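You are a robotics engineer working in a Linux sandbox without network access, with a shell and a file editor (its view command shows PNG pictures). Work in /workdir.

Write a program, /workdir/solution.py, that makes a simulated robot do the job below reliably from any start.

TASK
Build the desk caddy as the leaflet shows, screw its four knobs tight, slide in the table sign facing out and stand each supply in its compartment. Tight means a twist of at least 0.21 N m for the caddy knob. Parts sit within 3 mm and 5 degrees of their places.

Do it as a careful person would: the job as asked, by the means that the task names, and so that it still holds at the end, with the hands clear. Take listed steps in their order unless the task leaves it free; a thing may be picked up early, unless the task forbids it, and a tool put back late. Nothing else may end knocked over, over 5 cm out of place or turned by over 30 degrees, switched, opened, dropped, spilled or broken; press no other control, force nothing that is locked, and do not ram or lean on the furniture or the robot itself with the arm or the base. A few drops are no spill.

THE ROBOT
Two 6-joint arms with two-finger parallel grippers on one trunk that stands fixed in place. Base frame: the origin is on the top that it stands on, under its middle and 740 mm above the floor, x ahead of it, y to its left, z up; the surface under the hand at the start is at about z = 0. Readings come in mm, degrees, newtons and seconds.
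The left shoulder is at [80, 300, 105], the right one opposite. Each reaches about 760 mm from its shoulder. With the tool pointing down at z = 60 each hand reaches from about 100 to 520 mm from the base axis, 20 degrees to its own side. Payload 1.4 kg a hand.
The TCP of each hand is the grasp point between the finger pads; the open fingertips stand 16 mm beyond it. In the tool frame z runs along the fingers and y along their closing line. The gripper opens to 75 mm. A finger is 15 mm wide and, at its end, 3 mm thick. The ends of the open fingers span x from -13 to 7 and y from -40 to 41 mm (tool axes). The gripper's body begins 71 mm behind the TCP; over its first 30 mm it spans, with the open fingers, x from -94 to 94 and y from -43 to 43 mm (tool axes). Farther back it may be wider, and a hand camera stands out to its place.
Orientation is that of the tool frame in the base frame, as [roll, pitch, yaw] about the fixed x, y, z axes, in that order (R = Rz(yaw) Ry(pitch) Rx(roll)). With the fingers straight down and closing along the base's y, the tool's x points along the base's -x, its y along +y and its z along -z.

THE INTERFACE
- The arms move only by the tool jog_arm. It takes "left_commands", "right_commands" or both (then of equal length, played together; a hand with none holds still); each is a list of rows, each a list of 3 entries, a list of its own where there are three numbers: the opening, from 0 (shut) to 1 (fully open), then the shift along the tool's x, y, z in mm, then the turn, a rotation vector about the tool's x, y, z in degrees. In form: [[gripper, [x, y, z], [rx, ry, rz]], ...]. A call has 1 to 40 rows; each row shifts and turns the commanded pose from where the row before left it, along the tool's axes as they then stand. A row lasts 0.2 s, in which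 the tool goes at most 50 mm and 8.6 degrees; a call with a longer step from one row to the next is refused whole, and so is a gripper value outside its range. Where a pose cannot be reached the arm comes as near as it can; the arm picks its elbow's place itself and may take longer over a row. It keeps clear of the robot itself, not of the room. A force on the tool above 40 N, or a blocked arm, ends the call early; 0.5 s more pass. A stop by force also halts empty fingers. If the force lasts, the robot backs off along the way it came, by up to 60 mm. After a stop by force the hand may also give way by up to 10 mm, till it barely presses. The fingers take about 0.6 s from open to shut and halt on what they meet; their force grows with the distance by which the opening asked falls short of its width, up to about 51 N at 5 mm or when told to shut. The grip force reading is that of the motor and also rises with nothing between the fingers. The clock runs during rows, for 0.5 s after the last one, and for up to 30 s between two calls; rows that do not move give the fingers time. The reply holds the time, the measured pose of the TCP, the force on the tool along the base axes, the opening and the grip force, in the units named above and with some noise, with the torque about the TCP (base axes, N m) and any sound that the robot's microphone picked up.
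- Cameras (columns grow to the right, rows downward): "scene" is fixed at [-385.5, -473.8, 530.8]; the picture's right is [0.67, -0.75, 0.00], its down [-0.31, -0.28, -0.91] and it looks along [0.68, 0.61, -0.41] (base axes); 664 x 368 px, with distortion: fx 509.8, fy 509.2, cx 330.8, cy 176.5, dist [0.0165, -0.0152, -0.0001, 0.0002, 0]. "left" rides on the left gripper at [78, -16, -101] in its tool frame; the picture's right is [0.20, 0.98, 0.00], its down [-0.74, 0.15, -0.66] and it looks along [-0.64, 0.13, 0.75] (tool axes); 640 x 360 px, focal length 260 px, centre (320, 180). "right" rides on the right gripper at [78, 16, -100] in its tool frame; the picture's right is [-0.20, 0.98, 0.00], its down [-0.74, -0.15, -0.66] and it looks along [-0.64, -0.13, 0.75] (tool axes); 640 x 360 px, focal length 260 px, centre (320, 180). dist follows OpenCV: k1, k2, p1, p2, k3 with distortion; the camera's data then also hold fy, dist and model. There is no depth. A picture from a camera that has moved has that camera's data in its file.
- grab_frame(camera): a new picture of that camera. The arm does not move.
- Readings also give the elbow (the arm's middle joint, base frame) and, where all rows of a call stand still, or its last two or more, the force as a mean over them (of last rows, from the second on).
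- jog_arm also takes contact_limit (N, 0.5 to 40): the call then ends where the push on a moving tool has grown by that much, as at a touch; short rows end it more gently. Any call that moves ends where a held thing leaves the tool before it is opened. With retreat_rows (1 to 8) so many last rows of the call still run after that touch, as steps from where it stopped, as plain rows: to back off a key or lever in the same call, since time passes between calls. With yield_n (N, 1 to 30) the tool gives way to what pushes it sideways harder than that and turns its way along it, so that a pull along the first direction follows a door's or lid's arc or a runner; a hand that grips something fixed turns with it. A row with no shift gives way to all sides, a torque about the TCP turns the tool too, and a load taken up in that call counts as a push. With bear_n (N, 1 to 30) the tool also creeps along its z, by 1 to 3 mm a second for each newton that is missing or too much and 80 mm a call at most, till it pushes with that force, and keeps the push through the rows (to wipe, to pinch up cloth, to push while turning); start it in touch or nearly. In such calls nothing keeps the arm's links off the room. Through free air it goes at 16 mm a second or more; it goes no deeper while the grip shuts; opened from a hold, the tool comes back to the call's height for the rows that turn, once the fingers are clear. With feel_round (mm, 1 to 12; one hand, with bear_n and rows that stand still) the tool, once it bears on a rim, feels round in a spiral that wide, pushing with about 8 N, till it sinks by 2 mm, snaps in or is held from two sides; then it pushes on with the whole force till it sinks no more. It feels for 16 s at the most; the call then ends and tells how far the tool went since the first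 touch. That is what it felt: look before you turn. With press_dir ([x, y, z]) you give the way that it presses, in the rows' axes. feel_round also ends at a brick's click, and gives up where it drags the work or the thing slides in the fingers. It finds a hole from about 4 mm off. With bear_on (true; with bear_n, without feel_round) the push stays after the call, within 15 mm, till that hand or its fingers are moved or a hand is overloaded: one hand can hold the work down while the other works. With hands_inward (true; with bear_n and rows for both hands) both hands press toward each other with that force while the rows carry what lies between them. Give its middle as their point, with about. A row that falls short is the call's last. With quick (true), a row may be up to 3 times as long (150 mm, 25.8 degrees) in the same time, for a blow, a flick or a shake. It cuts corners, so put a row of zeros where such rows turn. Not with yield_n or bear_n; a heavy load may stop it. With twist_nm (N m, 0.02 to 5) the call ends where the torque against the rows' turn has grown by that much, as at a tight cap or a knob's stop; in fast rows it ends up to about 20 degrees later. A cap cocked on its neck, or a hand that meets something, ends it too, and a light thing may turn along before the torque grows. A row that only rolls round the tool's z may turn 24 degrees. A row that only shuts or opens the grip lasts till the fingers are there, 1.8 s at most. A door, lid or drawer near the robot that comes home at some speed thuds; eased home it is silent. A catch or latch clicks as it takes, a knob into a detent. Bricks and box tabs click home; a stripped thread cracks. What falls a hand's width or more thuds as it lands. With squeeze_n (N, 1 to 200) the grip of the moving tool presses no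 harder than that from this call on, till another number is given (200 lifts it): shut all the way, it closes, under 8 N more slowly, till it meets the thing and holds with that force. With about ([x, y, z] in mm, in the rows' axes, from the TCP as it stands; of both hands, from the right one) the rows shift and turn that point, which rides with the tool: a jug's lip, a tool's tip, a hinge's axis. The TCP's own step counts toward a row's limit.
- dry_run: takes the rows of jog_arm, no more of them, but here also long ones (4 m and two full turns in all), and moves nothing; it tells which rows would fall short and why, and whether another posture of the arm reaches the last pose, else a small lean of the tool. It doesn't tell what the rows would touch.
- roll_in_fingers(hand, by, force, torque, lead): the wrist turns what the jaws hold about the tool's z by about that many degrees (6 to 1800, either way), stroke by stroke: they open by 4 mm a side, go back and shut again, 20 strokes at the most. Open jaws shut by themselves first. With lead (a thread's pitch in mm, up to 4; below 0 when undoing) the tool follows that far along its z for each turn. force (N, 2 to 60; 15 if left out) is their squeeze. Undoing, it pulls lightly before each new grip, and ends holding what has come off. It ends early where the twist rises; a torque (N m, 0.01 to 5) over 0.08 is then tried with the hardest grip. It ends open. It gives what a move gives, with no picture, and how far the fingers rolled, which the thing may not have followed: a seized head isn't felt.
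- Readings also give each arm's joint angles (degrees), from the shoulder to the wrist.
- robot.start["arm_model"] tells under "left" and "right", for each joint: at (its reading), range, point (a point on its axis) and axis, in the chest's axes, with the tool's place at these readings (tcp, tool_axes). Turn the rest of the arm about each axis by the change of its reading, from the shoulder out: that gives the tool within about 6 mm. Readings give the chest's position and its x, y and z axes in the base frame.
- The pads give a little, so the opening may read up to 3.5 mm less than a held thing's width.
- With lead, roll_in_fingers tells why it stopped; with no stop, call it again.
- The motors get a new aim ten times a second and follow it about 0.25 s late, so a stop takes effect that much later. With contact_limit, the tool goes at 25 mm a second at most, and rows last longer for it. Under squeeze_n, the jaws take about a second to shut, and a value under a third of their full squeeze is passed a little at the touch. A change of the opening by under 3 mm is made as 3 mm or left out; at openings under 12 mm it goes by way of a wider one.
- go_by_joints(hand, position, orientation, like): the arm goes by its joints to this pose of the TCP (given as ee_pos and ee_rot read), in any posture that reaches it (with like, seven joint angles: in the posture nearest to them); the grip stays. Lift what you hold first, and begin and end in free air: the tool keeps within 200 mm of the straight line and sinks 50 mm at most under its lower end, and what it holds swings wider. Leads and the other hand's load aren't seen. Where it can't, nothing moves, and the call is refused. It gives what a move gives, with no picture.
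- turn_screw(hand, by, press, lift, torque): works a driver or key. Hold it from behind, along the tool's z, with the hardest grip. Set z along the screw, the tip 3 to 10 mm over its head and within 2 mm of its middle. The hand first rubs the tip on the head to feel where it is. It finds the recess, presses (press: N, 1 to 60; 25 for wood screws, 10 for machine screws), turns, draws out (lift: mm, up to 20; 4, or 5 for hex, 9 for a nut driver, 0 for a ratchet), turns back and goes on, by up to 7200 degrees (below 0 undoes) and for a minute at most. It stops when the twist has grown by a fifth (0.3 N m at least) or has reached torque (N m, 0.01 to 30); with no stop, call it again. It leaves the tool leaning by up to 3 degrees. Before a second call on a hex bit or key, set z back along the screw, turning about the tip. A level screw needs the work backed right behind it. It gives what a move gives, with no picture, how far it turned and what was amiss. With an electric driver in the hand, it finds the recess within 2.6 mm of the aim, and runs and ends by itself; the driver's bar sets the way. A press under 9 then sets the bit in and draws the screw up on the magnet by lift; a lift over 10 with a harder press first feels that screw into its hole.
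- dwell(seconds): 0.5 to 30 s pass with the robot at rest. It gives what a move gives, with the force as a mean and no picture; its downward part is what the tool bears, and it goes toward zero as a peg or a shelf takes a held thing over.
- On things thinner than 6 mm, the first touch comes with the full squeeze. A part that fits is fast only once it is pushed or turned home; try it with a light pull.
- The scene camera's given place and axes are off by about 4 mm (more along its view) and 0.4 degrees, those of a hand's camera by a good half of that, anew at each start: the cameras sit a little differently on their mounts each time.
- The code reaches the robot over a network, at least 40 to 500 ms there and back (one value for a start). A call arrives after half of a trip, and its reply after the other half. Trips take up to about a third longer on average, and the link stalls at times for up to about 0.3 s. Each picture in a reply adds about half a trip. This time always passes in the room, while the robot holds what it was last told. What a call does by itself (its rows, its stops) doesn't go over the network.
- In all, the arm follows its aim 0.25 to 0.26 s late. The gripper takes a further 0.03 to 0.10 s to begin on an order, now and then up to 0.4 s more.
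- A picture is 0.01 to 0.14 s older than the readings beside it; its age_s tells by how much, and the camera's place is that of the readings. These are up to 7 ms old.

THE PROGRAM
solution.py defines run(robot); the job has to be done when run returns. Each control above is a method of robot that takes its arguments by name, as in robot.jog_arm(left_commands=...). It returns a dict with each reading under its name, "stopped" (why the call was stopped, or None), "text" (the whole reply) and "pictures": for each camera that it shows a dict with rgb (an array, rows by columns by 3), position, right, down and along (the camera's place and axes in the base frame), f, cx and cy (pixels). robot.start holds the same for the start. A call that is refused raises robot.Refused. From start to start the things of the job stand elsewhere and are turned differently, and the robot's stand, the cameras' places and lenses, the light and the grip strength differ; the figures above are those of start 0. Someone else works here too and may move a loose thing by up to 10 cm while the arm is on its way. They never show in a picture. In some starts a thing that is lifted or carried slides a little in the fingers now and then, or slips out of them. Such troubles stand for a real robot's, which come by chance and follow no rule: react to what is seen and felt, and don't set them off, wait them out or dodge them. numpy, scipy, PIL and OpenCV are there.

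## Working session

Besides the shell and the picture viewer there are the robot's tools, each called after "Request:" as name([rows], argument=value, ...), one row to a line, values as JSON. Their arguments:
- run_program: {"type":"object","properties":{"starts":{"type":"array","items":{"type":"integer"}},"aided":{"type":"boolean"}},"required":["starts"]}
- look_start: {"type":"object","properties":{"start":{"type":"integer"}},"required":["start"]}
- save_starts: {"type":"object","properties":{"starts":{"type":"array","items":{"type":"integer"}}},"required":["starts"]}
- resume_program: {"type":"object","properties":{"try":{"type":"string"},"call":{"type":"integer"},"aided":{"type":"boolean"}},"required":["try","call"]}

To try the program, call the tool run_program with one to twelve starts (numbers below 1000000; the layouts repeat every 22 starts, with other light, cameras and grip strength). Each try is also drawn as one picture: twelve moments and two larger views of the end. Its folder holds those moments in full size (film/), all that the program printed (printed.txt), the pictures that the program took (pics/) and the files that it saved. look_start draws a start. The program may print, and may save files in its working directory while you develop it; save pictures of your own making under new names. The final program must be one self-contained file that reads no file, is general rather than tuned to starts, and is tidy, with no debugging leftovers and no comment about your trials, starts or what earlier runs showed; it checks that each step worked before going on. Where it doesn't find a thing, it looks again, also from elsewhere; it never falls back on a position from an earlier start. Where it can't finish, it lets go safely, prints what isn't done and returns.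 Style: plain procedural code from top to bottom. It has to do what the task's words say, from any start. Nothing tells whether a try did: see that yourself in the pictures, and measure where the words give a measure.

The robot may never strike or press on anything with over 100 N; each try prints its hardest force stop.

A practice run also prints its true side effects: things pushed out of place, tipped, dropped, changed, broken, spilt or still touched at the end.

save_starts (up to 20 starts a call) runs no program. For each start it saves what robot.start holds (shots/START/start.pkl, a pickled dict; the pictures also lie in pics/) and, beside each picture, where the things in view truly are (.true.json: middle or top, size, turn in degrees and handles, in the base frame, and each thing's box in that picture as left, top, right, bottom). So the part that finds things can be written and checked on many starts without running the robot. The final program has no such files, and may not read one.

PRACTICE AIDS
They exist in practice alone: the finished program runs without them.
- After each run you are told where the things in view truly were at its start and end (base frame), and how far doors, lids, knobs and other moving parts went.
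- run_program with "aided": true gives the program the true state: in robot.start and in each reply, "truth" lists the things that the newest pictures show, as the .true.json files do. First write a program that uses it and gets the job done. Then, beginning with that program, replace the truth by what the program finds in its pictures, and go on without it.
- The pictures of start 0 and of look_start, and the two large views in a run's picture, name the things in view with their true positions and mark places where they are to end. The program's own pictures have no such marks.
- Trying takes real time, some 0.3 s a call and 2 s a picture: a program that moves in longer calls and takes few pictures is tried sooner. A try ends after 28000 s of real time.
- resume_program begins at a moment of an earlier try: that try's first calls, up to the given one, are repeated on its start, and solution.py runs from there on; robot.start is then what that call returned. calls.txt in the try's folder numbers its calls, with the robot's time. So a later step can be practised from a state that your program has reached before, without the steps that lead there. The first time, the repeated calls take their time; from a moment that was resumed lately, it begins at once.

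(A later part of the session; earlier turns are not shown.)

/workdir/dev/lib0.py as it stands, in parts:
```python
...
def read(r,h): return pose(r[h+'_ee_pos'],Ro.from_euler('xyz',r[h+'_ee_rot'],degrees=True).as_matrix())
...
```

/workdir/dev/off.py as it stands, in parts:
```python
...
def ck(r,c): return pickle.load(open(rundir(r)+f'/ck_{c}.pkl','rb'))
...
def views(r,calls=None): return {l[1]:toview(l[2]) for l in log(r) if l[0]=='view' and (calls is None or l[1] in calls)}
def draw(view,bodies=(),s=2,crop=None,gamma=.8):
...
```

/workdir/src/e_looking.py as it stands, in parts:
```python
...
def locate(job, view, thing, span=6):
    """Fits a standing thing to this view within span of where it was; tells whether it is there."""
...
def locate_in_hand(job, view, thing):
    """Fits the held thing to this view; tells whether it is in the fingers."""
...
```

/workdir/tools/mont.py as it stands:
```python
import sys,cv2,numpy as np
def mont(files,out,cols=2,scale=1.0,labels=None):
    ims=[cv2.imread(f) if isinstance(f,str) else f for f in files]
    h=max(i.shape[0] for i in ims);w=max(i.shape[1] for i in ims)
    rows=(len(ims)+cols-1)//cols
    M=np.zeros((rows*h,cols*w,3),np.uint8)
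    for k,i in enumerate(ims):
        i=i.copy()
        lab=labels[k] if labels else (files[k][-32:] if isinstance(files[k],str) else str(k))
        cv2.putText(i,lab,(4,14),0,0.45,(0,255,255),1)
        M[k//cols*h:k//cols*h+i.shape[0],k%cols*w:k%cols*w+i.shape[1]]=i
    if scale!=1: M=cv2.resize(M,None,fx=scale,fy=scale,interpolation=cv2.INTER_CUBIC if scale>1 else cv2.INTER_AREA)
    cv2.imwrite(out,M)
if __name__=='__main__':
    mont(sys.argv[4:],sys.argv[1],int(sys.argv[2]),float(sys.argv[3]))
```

```bash
cd /workdir && grep -vE "in hand" runs/016_start0/printed.txt | sed 's/^\[[0-9]* [0-9]*s\] //' | cut -c1-100 | head -90
```

```text
locate caddy 0.81 0.95 [-0.36  0.18 -0.39  0.   -0.03 -0.13]
TRIAL tilt 3 x -0.88 y far/near [2.99 3.  ] z [3.35 8.27] [0.1, -0.8, 1.1]
down x 0.26 y far/near [2.59 2.92] z [-1.45  3.46] [1.7, -1.7, 8.1]
zig x -0.19 y far/near [4.02 4.03] z [-1.55  3.36] [0.8, 0.7, 6.2]
zag x 0.59 y far/near [1.58 1.44] z [-1.48  2.94] [4.0, -2.9, 6.3]
mid x 0.17 y far/near [2.92 2.44] z [-1.58  2.84] [1.3, 1.2, 5.5]
x x 0.77 y far/near [2.63 2.32] z [-1.78  2.64] [-2.0, 0.3, 7.9]
zig x 0.39 y far/near [3.74 3.43] z [-2.17  2.4 ] [-3.5, 1.1, 7.5]
zag x 0.71 y far/near [1.61 1.46] z [-2.5   2.41] [-0.4, -2.6, 8.5]
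mid x -0.0 y far/near [3.12 2.8 ] z [-2.89  2.18] [-0.8, 1.0, 6.9]
locate caddy 0.84 0.97 [ 0.03 -0.71 -0.5   0.06 -0.03 -0.25]
seen x -0.43 y far/near [2.4  2.58] z [-2.35  2.45] [-0.8, 1.0, 6.9]
[([267.0, 216.0, 40.0], 21.0, 0)]
locate caddy 0.84 0.97 [ 0.3   0.55  0.68 -0.06 -0.01  0.28]
TRIAL tilt 0 x -0.46 y far/near [-0.03  0.21] z [3.47 3.9 ] [1.1, -1.5, 1.5]
down x -0.42 y far/near [-0.63 -0.23] z [-1.03 -0.6 ] [3.3, -1.9, 5.9]
zig x -1.03 y far/near [0.46 0.53] z [-1.01 -0.75] [1.9, 2.9, 5.5]
zag x -0.52 y far/near [-2.15 -1.25] z [-0.54 -0.44] [4.3, -2.0, 6.2]
mid x -1.02 y far/near [-1.08 -0.68] z [-0.74 -0.64] [0.2, 1.6, 2.4]
locate caddy 0.84 0.97 [-0.69 -0.35 -0.07 -0.23  0.04 -0.49]
seen x 0.2 y far/near [-1.84 -1.28] z [-0.08 -0.59] [0.2, 1.6, 2.4]
[([267.0, 216.0, 40.0], 21.0, 0)]
locate caddy 0.83 0.96 [0.3  0.81 0.05 0.26 0.16 0.49]
TRIAL tilt 3 x -1.25 y far/near [-0.41 -0.19] z [4.31 8.98] [1.3, -1.9, 1.4]
down x -1.83 y far/near [-0.77 -0.55] z [-3.29  1.55] [1.2, -1.3, 2.2]
zig x -1.76 y far/near [1.1  0.83] z [-3.79  0.88] [-1.3, 1.1, 0.1]
zag x -1.21 y far/near [-1.16 -1.27] z [-4.21  0.64] [2.3, -2.0, 3.3]
mid x -2.21 y far/near [ 0.24 -0.04] z [-4.  1.] [0.5, 1.0, 1.0]
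x x -0.35 y far/near [ 0.08 -0.04] z [-5.89 -0.71] [-1.5, 0.2, 3.3]
zig x -0.84 y far/near [0.63 0.35] z [-5.69 -0.51] [-2.2, 0.2, 4.1]
zag x -0.19 y far/near [-1.05 -1.  ] z [-6.42 -0.92] [2.7, -2.7, 5.6]
mid x -0.71 y far/near [ 0.27 -0.01] z [-6.22 -0.55] [-2.1, 1.9, 3.6]
locate caddy 0.78 0.97 [-0.04 -0.67 -0.07 -0.06 -0.18 -0.37]
seen x -0.46 y far/near [-0.66 -0.65] z [-6.16 -0.27] [-2.1, 1.9, 3.6]
[([267.0, 217.0, 40.0], 21.0, 0)]
locate caddy 0.84 0.97 [ 0.77  0.54  0.07 -0.1  -0.07  0.24]
TRIAL tilt 0 x -0.65 y far/near [1.01 0.88] z [1.46 1.64] [3.5, -0.7, 1.1]
down x -1.53 y far/near [0.23 0.1 ] z [-6.25 -6.06] [4.2, -0.8, 2.7]
zig x -1.88 y far/near [1.38 0.92] z [-6.55 -6.36] [1.1, 1.5, -0.6]
zag x -0.93 y far/near [-1.43 -1.23] z [-6.47 -6.11] [3.8, -3.2, 1.2]
mid x -1.44 y far/near [-0.12 -0.25] z [-6.46 -6.11] [-1.5, 0.8, -0.9]
locate caddy 0.82 0.96 [-0.98 -0.14  0.03 -0.17  0.12 -0.6 ]
seen x -1.38 y far/near [-0.48  0.48] z [-6.3  -6.06] [-1.5, 0.8, -0.9]
[([267.0, 217.0, 40.0], 21.0, 0)]
locate caddy 0.8 0.96 [0.5  1.02 0.4  0.37 0.26 0.44]
TRIAL tilt 3 x -2.65 y far/near [ 0.66 -0.1 ] z [2.15 7.04] [0.4, -1.4, 2.2]
down x -2.06 y far/near [ 0.47 -0.45] z [-5.16 -0.44] [0.5, -1.5, 1.5]
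zig x -2.06 y far/near [1.63 0.37] z [-6.44 -1.39] [0.3, 0.8, 0.1]
zag x -1.7 y far/near [-1.26 -1.37] z [-6.86 -1.47] [4.0, -1.5, 2.1]
mid x -2.32 y far/near [ 0.35 -0.59] z [-6.86 -1.47] [1.7, -0.2, 1.3]
x x -0.57 y far/near [1.22 0.28] z [-9.33 -3.78] [0.4, -0.1, 1.9]
zig x -1.05 y far/near [2.11 1.  ] z [-10.52  -4.63] [-1.8, 1.4, 0.5]
zag x -0.34 y far/near [-0.36 -0.65] z [-11.43  -5.21] [2.9, -2.2, 2.1]
mid x -1.01 y far/near [0.95 0.17] z [-12.23  -6.01] [1.0, 1.1, 0.2]
locate caddy 0.8 0.98 [-0.56 -0.82 -0.11 -0.28 -0.17 -0.53]
seen x -0.98 y far/near [-0.08  0.19] z [-12.07  -5.36] [1.0, 1.1, 0.2]
[([267.0, 217.0, 40.0], 21.0, 0)]
locate caddy 0.83 0.97 [ 0.99  0.51 -0.34  0.1  -0.11  0.4 ]
TRIAL tilt 0 x 0.61 y far/near [1.73 0.77] z [2.3  1.74] [1.2, -0.4, 1.4]
down x -0.4 y far/near [1.11 0.14] z [-5.5  -5.73] [2.9, -0.4, 0.9]
zig x -0.78 y far/near [2.28 1.14] z [-5.6  -5.84] [1.1, 1.2, 1.3]
zag x 0.33 y far/near [-2.04 -2.34] z [-6.42 -6.64] [2.1, -2.1, 1.3]
mid x -0.24 y far/near [-0.44 -1.24] z [-6.52 -6.74] [0.3, 0.2, 1.0]
locate caddy 0.8 0.96 [-0.68  0.65  0.14 -0.11  0.05 -0.68]
seen x -0.56 y far/near [-0.16  0.29] z [-6.63 -6.72] [0.3, 0.2, 1.0]
[([267.0, 218.0, 40.0], 20.0, 0)]
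locate caddy 0.81 0.94 [-0.16  0.56  0.27  0.35  0.23  0.19]
TRIAL tilt 3 x -1.29 y far/near [-0.9  -1.85] z [3.6  7.81] [-0.4, 0.2, -0.2]
down x -0.88 y far/near [-1.58 -2.2 ] z [-3.4   0.64] [-2.2, -0.3, -0.5]
zig x -2.24 y far/near [ 1.26 -0.02] z [-3.9  0.3] [-2.2, 2.4, 1.0]
zag x -1.27 y far/near [-2.21 -3.16] z [-4.01  0.37] [2.1, -3.2, 1.7]
mid x -1.02 y far/near [-0.32 -1.59] z [-4.3 -0.1] [0.8, 0.8, 1.8]
x x 0.26 y far/near [ 0.06 -1.22] z [-5.69 -1.49] [-2.9, 0.3, 3.8]
zig x 0.1 y far/near [ 0.25 -1.03] z [-5.89 -1.52] [-2.0, 1.4, 4.4]
zag x 0.7 y far/near [-1.62 -2.4 ] z [-5.91 -1.54] [2.9, -2.2, 5.4]
mid x 0.27 y far/near [-0.15 -1.26] z [-6.21 -1.67] [-1.8, 0.5, 3.4]
locate caddy 0.86 0.97 [ 0.13 -0.81 -0.35 -0.16 -0.09 -0.11]
seen x -0.12 y far/near [-0.88 -1.77] z [-5.84 -0.9 ] [-1.8, 0.5, 3.4]
[([267.0, 218.0, 40.0], 20.0, 0)]
locate caddy 0.81 0.97 [ 0.47  0.97  0.02 -0.18 -0.18  0.3 ]
TRIAL tilt 0 x -0.19 y far/near [1.63 1.73] z [4.12 4.25] [2.8, -1.8, 1.2]
down x 0.72 y far/near [0.3  0.41] z [-3.98 -3.84] [2.5, -1.4, 1.2]
zig x 0.04 y far/near [1.55 1.32] z [-3.98 -3.84] [0.5, 1.5, -0.1]
zag x 0.89 y far/near [-1.02 -1.08] z [-4.   -3.51] [2.4, -2.2, 0.6]
mid x 0.43 y far/near [ 0.2 -0.2] z [-4.2  -3.72] [2.5, 1.1, 1.5]
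locate caddy 0.83 0.98 [-0.36 -0.63 -0.01  0.07  0.09 -0.45]
seen x -0.5 y far/near [-0.49  0.18] z [-4.34 -3.66] [2.5, 1.1, 1.5]
[([267.0, 219.0, 40.0], 20.0, 0)]
real time 211.48
```

```bash
cd /workdir && cat > /tmp/t.py <<'E'
exec(open('/workdir/dev/off.py').read())
job=ck('015',182);V=views('016',(264,269))
ims=[]
for c,v in V.items():
    t=job['held']['left'];cad=job['caddy']
    cad['pose']=[x for x in v['things'] if x['name']=='caddy'][0]['pose'];t['pose']=v['tool']@t['grip']
    locate(job,v,cad);locate_in_hand(job,v,t)
    ims.append(draw(v,[t,cad,dict(model=v['fingers'],pose=v['tool'])],4,(335,245,75,115)))
ims.append(draw(v,[],4,(335,245,75,115)))
mont(ims,'v/a.png',3)
E
python3 /tmp/t.py
```

```text
locate caddy 0.81 0.97 [ 0.47  0.97  0.02 -0.18 -0.18  0.3 ]
in hand green 0.86 0.64 [-0.16  0.04 -0.05  0.09  0.23  0.13]
locate caddy 0.83 0.98 [-0.36 -0.63 -0.01  0.07  0.09 -0.45]
in hand green 0.81 0.61 [-0.6   0.09  0.05 -0.6  -0.2   0.19]
```

View /workdir/v/a.png

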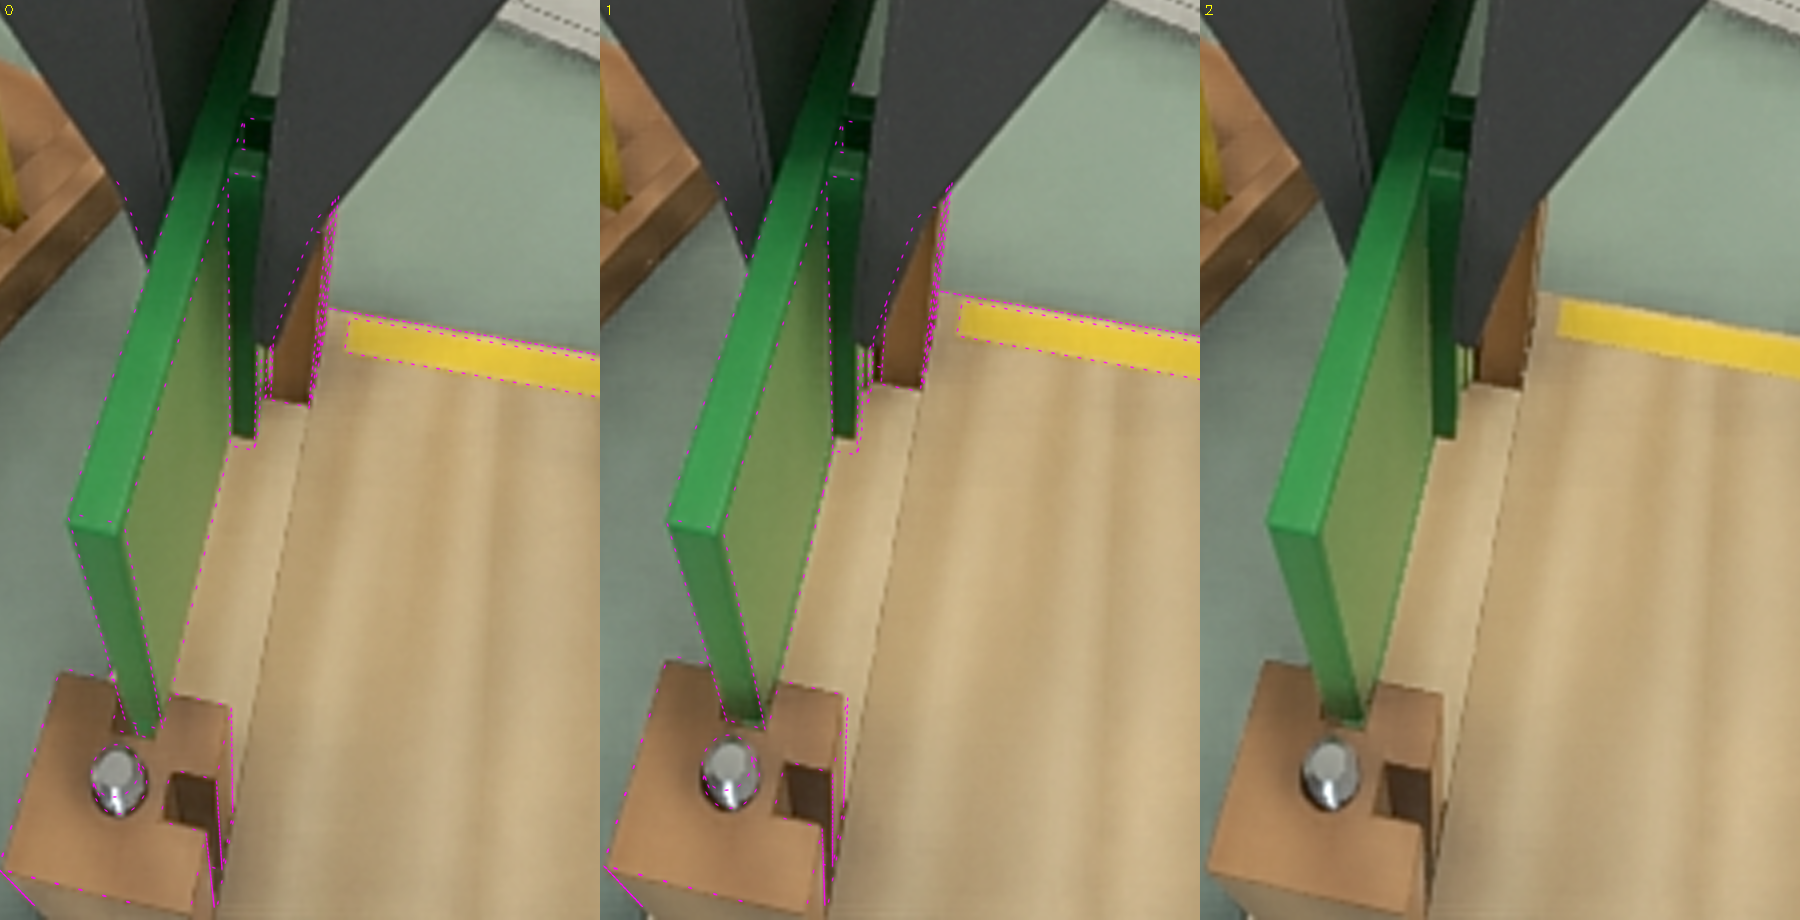

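```bash
cd /workdir && wc -l src/*.py dev/*.py tools/*.py && cat src/a_geometry.py src/b_models.py
```

```text
   134 src/a_geometry.py
   103 src/b_models.py
   215 src/c_vision.py
   214 src/d_motion.py
   181 src/e_looking.py
    59 src/h_skills.py
    13 src/z_main.py
    51 dev/dbg.py
     8 dev/e1.py
    13 dev/e2.py
    15 dev/e3.py
    16 dev/e4.py
    22 dev/e5.py
    27 dev/e6.py
     9 dev/g1.py
    30 dev/g2.py
     6 dev/g3.py
    10 dev/g4.py
    38 dev/g5.py
    27 dev/g6.py
    13 dev/g7.py
    59 dev/g8.py
    48 dev/g9.py
    37 dev/hooks.py
    68 dev/lib0.py
    21 dev/models0.py
    27 dev/off.py
    65 dev/stub0.py
   175 dev/vis0.py
    12 dev/x1.py
    84 dev/x2.py
    20 tools/build.py
    17 tools/crop.py
    20 tools/kin0.py
    15 tools/mont.py
    17 tools/plot.py
    15 tools/show.py
  1904 total
"""Builds the desk caddy: posts, walls, dividers, knobs, table sign and supplies.

Lengths are in mm, angles in degrees, poses are 4 x 4 matrices. Everything that is known about the
robot and the table is kept in one dict, `job`.
"""
import cv2
import numpy as np
from scipy.optimize import least_squares
from scipy.spatial import ConvexHull
from scipy.spatial.transform import Rotation

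# ---------------------------------------------------------------- poses

X, Y, Z = 0, 1, 2
DOWN = np.diag([-1.0, 1.0, -1.0])


def spin(axis, degrees):
    """Rotation matrices about one of the three axes."""
    a = np.radians(degrees)
    i, j = (axis + 1) % 3, (axis + 2) % 3
    R = np.zeros(np.shape(a) + (3, 3))
    R[..., axis, axis] = 1
    R[..., i, i] = R[..., j, j] = np.cos(a)
    R[..., j, i], R[..., i, j] = np.sin(a), -np.sin(a)
    return R


def pose(place=(0, 0, 0), R=np.eye(3)):
    T = np.zeros(np.broadcast_shapes(np.shape(place)[:-1], R.shape[:-2]) + (4, 4))
    T[..., :3, :3], T[..., :3, 3], T[..., 3, 3] = R, place, 1
    return T


def upright(x, y, z=0.0, yaw=0.0):
    return pose([x, y, z], spin(Z, yaw))


def inv(T):
    R = np.swapaxes(T[..., :3, :3], -1, -2)
    return pose(-np.einsum("...ij,...j->...i", R, T[..., :3, 3]), R)


def apply(T, points):
    return points @ np.swapaxes(T[..., :3, :3], -1, -2) + (T[:3, 3] if T.ndim == 2 else T[..., None, :3, 3])


def raised(T, height):
    return pose([0, 0, height]) @ T


def yaw_of(T):
    return np.degrees(np.arctan2(T[1, 0], T[0, 0]))


def wrap(degrees, period=360):
    return (degrees + period / 2) % period - period / 2


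def nudge(T, step):
    """T moved in its own axes by three shifts and a rotation vector."""
    return T @ pose(step[:3], Rotation.from_rotvec(step[3:], degrees=True).as_matrix())


def offset(A, B):
    """The step that nudges A to B."""
    D = inv(A) @ B
    return np.concatenate([D[..., :3, 3], Rotation.from_matrix(D[..., :3, :3]).as_rotvec(degrees=True)], -1)


def between(A, B, count):
    """Poses on the straight way from A to B, without A."""
    return np.array([nudge(A, offset(A, B) * k / count) for k in range(1, count + 1)])


def ramp(x, zero, one):
    return np.clip((x - zero) / (one - zero), 0, 1)


def band(x, a, b, c, d):
    return np.minimum(ramp(x, a, b), ramp(x, d, c))


# ---------------------------------------------------------------- the arms' kinematics

SIDE = {"left": 1, "right": -1}
LOWEST = np.array([-148, -88, 2, -88, 2, -118.0])
HIGHEST = np.array([173, 118, 175, 88, 178, 118.0])
UPPER_ARM, FOREARM, FOREARM_BEND, WRIST_LINK, SHOULDER_OUT = 264.0, 252.24, 13.76, 74.0, 20.0
WRIST_IN_TOOL = np.array([-44.0, 0.0, -166.3])


def arm_root(hand):
    return np.array([60.0, 300.0 * SIDE[hand], 105.0])


def arm_chain(hand, q):
    """Shoulder, elbow and the two wrist joints at the joint angles q, and the tool's pose."""
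    q = np.moveaxis(np.asarray(q, float), -1, 0)
    swing, pitch = spin(Z, -SIDE[hand] * q[0]), q[1] + q[2] + q[3] - 180
    joints = [arm_root(hand) + SHOULDER_OUT * swing[..., X]]
    for length, angle in ((UPPER_ARM, q[1]), (FOREARM, q[1] + q[2] - FOREARM_BEND), (-WRIST_LINK, pitch)):
        joints.append(joints[-1] + length * (swing @ spin(Y, angle))[..., Z])
    R = swing @ spin(Y, pitch) @ spin(X, SIDE[hand] * (q[4] - 90)) @ spin(Z, SIDE[hand] * q[5]) @ DOWN
    return joints, pose(joints[-1] - R @ WRIST_IN_TOOL, R)


def tool_at(hand, q):
    return arm_chain(hand, q)[1]


def joints_for(hand, T):
    """Joint angles for the tool pose T; not a number where it is too far away."""
    wrist = T[..., :3, 3] + T[..., :3, :3] @ WRIST_IN_TOOL - arm_root(hand)
    swing = np.degrees(np.arctan2(wrist[..., Y], wrist[..., X]))
    M = spin(Z, -swing) @ T[..., :3, :3] @ DOWN
    pitch = np.arctan2(M[..., 0, 2], M[..., 2, 2])
    lean = np.degrees(np.arcsin(np.clip(-M[..., 1, 2], -1, 1)))
    roll = np.degrees(np.arctan2(M[..., 1, 0], M[..., 1, 1]))
    out = np.hypot(wrist[..., X], wrist[..., Y]) - SHOULDER_OUT + WRIST_LINK * np.sin(pitch)
    up = wrist[..., Z] + WRIST_LINK * np.cos(pitch)
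    cosine = (out ** 2 + up ** 2 - UPPER_ARM ** 2 - FOREARM ** 2) / (2 * UPPER_ARM * FOREARM)
    bend = np.arccos(np.where(np.abs(cosine) <= 1, cosine, np.nan))
    shoulder = np.degrees(np.arctan2(out, up) - np.arctan2(FOREARM * np.sin(bend), UPPER_ARM + FOREARM * cosine))
    elbow = np.degrees(bend) + FOREARM_BEND
    s = SIDE[hand]
    return np.stack([-s * swing, shoulder, elbow, 180 + np.degrees(pitch) - shoulder - elbow, 90 + s * lean, s * roll], -1)


def joint_room(q):
    """Degrees left to the nearest joint limit."""
    return np.nan_to_num(np.minimum(q - LOWEST, HIGHEST - q).min(-1), nan=-999)


# ---------------------------------------------------------------- shapes of the things

TABLE, WOOD, BROWN, RED, YELLOW, GREEN, BLUE, TEAL, WHITE, ORANGE, PURPLE, BLACK, OTHER = range(13)


def make_model(boxes=(), cylinders=(), hulls=(), lines=(), step=2.5):
    """A shape with points along its edges.

    Boxes are (x0, x1, y0, y1, z0, z1, colour), upright cylinders (x, y, radius, z0, z1, colour),
    hulls are corner lists of black convex pieces, and lines are further edges (from, to).
    """
    boxes, cylinders = np.array(boxes, float).reshape(-1, 7), np.array(cylinders, float).reshape(-1, 6)
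    low, high = np.minimum(boxes[:, 0:6:2], boxes[:, 1:6:2]), np.maximum(boxes[:, 0:6:2], boxes[:, 1:6:2])
    points, directions, unit = [np.zeros((0, 3))], [np.zeros((0, 3))], np.eye(3)
    for lo, hi in zip(low, high):
        for i in np.flatnonzero(hi - lo >= 2):
            j, k = (i + 1) % 3, (i + 2) % 3
            around = 0.01 * np.array([a * unit[j] + b * unit[k] for a in (-1, 1) for b in (-1, 1)])
            for u, v in ((lo[j], lo[k]), (lo[j], hi[k]), (hi[j], lo[k]), (hi[j], hi[k])):
                p = spaced(lo[i], hi[i], step)[:, None] * unit[i] + u * unit[j] + v * unit[k]
                near = (p[:, None] + around)[:, :, None]
                filled = ((near > low) & (near < high)).all(3).any(2).sum(1)
                p = p[(filled == 1) | ((filled == 3) & ((hi - lo).min() > 0.5))]
                points.append(p)
                directions.append(np.tile(unit[i], (len(p), 1)))
    for x, y, radius, z0, z1, _ in cylinders:
        rim = spin(Z, spaced(0, 360, min(30, np.degrees(step / radius))))
        for z in (z0, z1) if z1 - z0 > 0.5 else (z1,):
            points.append([x, y, z] + radius * rim[..., X])
            directions.append(rim[..., Y])
    for a, b in np.array(lines, float):
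        length = np.linalg.norm(b - a)
        points.append(a + spaced(0, 1, step / length)[:, None] * (b - a))
        directions.append(np.tile((b - a) / length, (len(points[-1]), 1)))
    points = np.vstack(points)
    return dict(boxes=boxes, low=low, high=high, cylinders=cylinders, step=step,
                hulls=[ConvexHull(corners).equations for corners in hulls],
                colours=np.r_[boxes[:, 6], cylinders[:, 5], [BLACK] * len(hulls)].astype(int),
                points=points, directions=np.vstack(directions), bounds=(points.min(0), points.max(0)))


def spaced(start, end, step):
    count = max(2, int((end - start) / step))
    return start + (np.arange(count) + 0.5) / count * (end - start)


def mirrored(boxes):
    return boxes + [(-b[1], -b[0]) + b[2:] for b in boxes]


def joined(parts):
    """One model from (model, pose) pairs that are turned by quarter turns only."""
    boxes, cylinders = [], []
    for model, T in parts:
        for lo, hi, colour in zip(apply(T, model["low"]), apply(T, model["high"]), model["colours"]):
            boxes.append([*np.c_[lo, hi].ravel().round(3), colour])
        for x, y, radius, z0, z1, colour in model["cylinders"]:
            cylinders.append([*apply(T, np.array([x, y, 0]))[:2], radius, z0 + T[2, 3], z1 + T[2, 3], colour])
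    return make_model(boxes, cylinders, step=3.0)


def finger_model(width):
    """Both fingers at this opening and the gripper's body, in the tool frame."""
    tip, knee, shoulder = (7.06, 2.08, 13.37), (7.96, 6.43, -14.79), (9.02, 21.45, -53.51)
    end, far_knee, far_top = (2.97, 0, 17.01), (-9.22, 0, 10.79), (-44.91, 0, -40.53)
    lower = [tip, knee, end, far_knee, (7.06, 0, 13.4), (7.96, 0, -14.8), (-27, 0, -14.8), (-27, 3, -14.8)]
    upper = [knee, shoulder, far_top, (7.96, 0, -14.8), (-27, 0, -14.8), (14, 0, -68), (14, 26, -66), (-50, 0, -68)]
    hulls, lines = [], []
    for s in (1, -1):
        flip, shift = np.array([1, s, 1]), np.array([0, s * width / 2, 0])
        hulls += [np.array(corners) * flip + shift for corners in (lower, upper)]
        lines += list(np.array([(tip, knee), (knee, shoulder), (far_knee, far_top)]) * flip + shift)
    hulls.append([(x, y, z) for x in (-60, 20) for y in (-43, 43) for z in (-85, -62)])
    return make_model(hulls=hulls, lines=lines)


STUD, FLOOR, POCKET_FLOOR, RIM, STUD_TOP = 54.0, 10.0, 6.6, 72.0, 80.0
CORNERS = [(-STUD, -STUD), (STUD, -STUD), (STUD, STUD), (-STUD, STUD)]
BASE = make_model(
    [(-70, 70, -70, 70, 0, POCKET_FLOOR, WOOD)]
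    + [b + (POCKET_FLOOR, FLOOR, WOOD) for b in ((-70, 70, -41.5, 41.5), (-41.5, 41.5, -70, 70), (-70, 70, 66.5, 70),
                                                 (-70, 70, -70, -66.5), (66.5, 70, -70, 70), (-70, -66.5, -70, 70))]
    + [(-36, 36, -68.2, -58, FLOOR, FLOOR + 0.1, RED), (58, 68.2, -36, 36, FLOOR, FLOOR + 0.1, YELLOW),
       (-36, 36, 58, 68.2, FLOOR, FLOOR + 0.1, GREEN), (-68.2, -58, -36, 36, FLOOR, FLOOR + 0.1, BLUE)],
    [(x, y, radius, z0, z1, OTHER) for x, y in CORNERS for radius, z0, z1 in ((2.7, POCKET_FLOOR, 72), (2.9, 72, 79.6))],
    step=3.0)
POST = make_model([(-12, 6, -12, 6, 0, 66, BROWN), (-12, 12, -12, -3, 0, 66, BROWN), (-12, -3, -12, 12, 0, 66, BROWN),
                   (3, 12, 3, 12, 0, 66, BROWN)], [(0, 0, 3.4, 66, 66.1, OTHER)], step=2.0)
SOLID_POST = make_model([(-12, 12, -12, 12, 0, 66, BROWN)])
WALL = {colour: make_model([(-47.5, 47.5, -2.5, 2.5, 0, 62, colour)] + mirrored([(2.5, 6.3, 2.5, 6.3, 0, 62, colour)]))
        for colour in (YELLOW, GREEN, BLUE)}
WALL[RED] = make_model([(-47.5, 47.5, -2.5, 2.5, 0, 62, RED), (-27.8, 27.8, -9, -2.5, 8, 11, RED)] + mirrored(
    [(2.5, 6.3, 2.5, 6.3, 0, 62, RED), (24.8, 27.8, -9, -2.5, 11, 62, RED), (20.5, 24.8, -9, -6.7, 11, 62, RED)]))
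LOWER = make_model([(-51, 51, -2, 2, 0, 30, WHITE)] + mirrored([(2.5, 51, -2, 2, 30, 60, WHITE)]))
UPPER = make_model([(-51, 51, -2, 2, 30, 60, TEAL)] + mirrored([(2.5, 51, -2, 2, 0, 30, TEAL)]))
SIGN = make_model([(-24, 24, -1.5, 1.5, 0, 50, WOOD)])
KNOB = make_model(cylinders=[(0, 0, 14, 0, 14, BLACK)], step=2.0)
CRAYONS = make_model(cylinders=[(0, 0, 20.5, 0, 102, ORANGE)])
STICK = make_model(cylinders=[(0, 0, 15, 0, 110, PURPLE)])
PENCILS = make_model(cylinders=[(0, 0, 17.5, 0, 112, BLACK)])
BOTTLE = make_model(cylinders=[(0, 0, 19, 0, 100, WHITE), (0, 0, 8, 100, 130, TEAL)])
```

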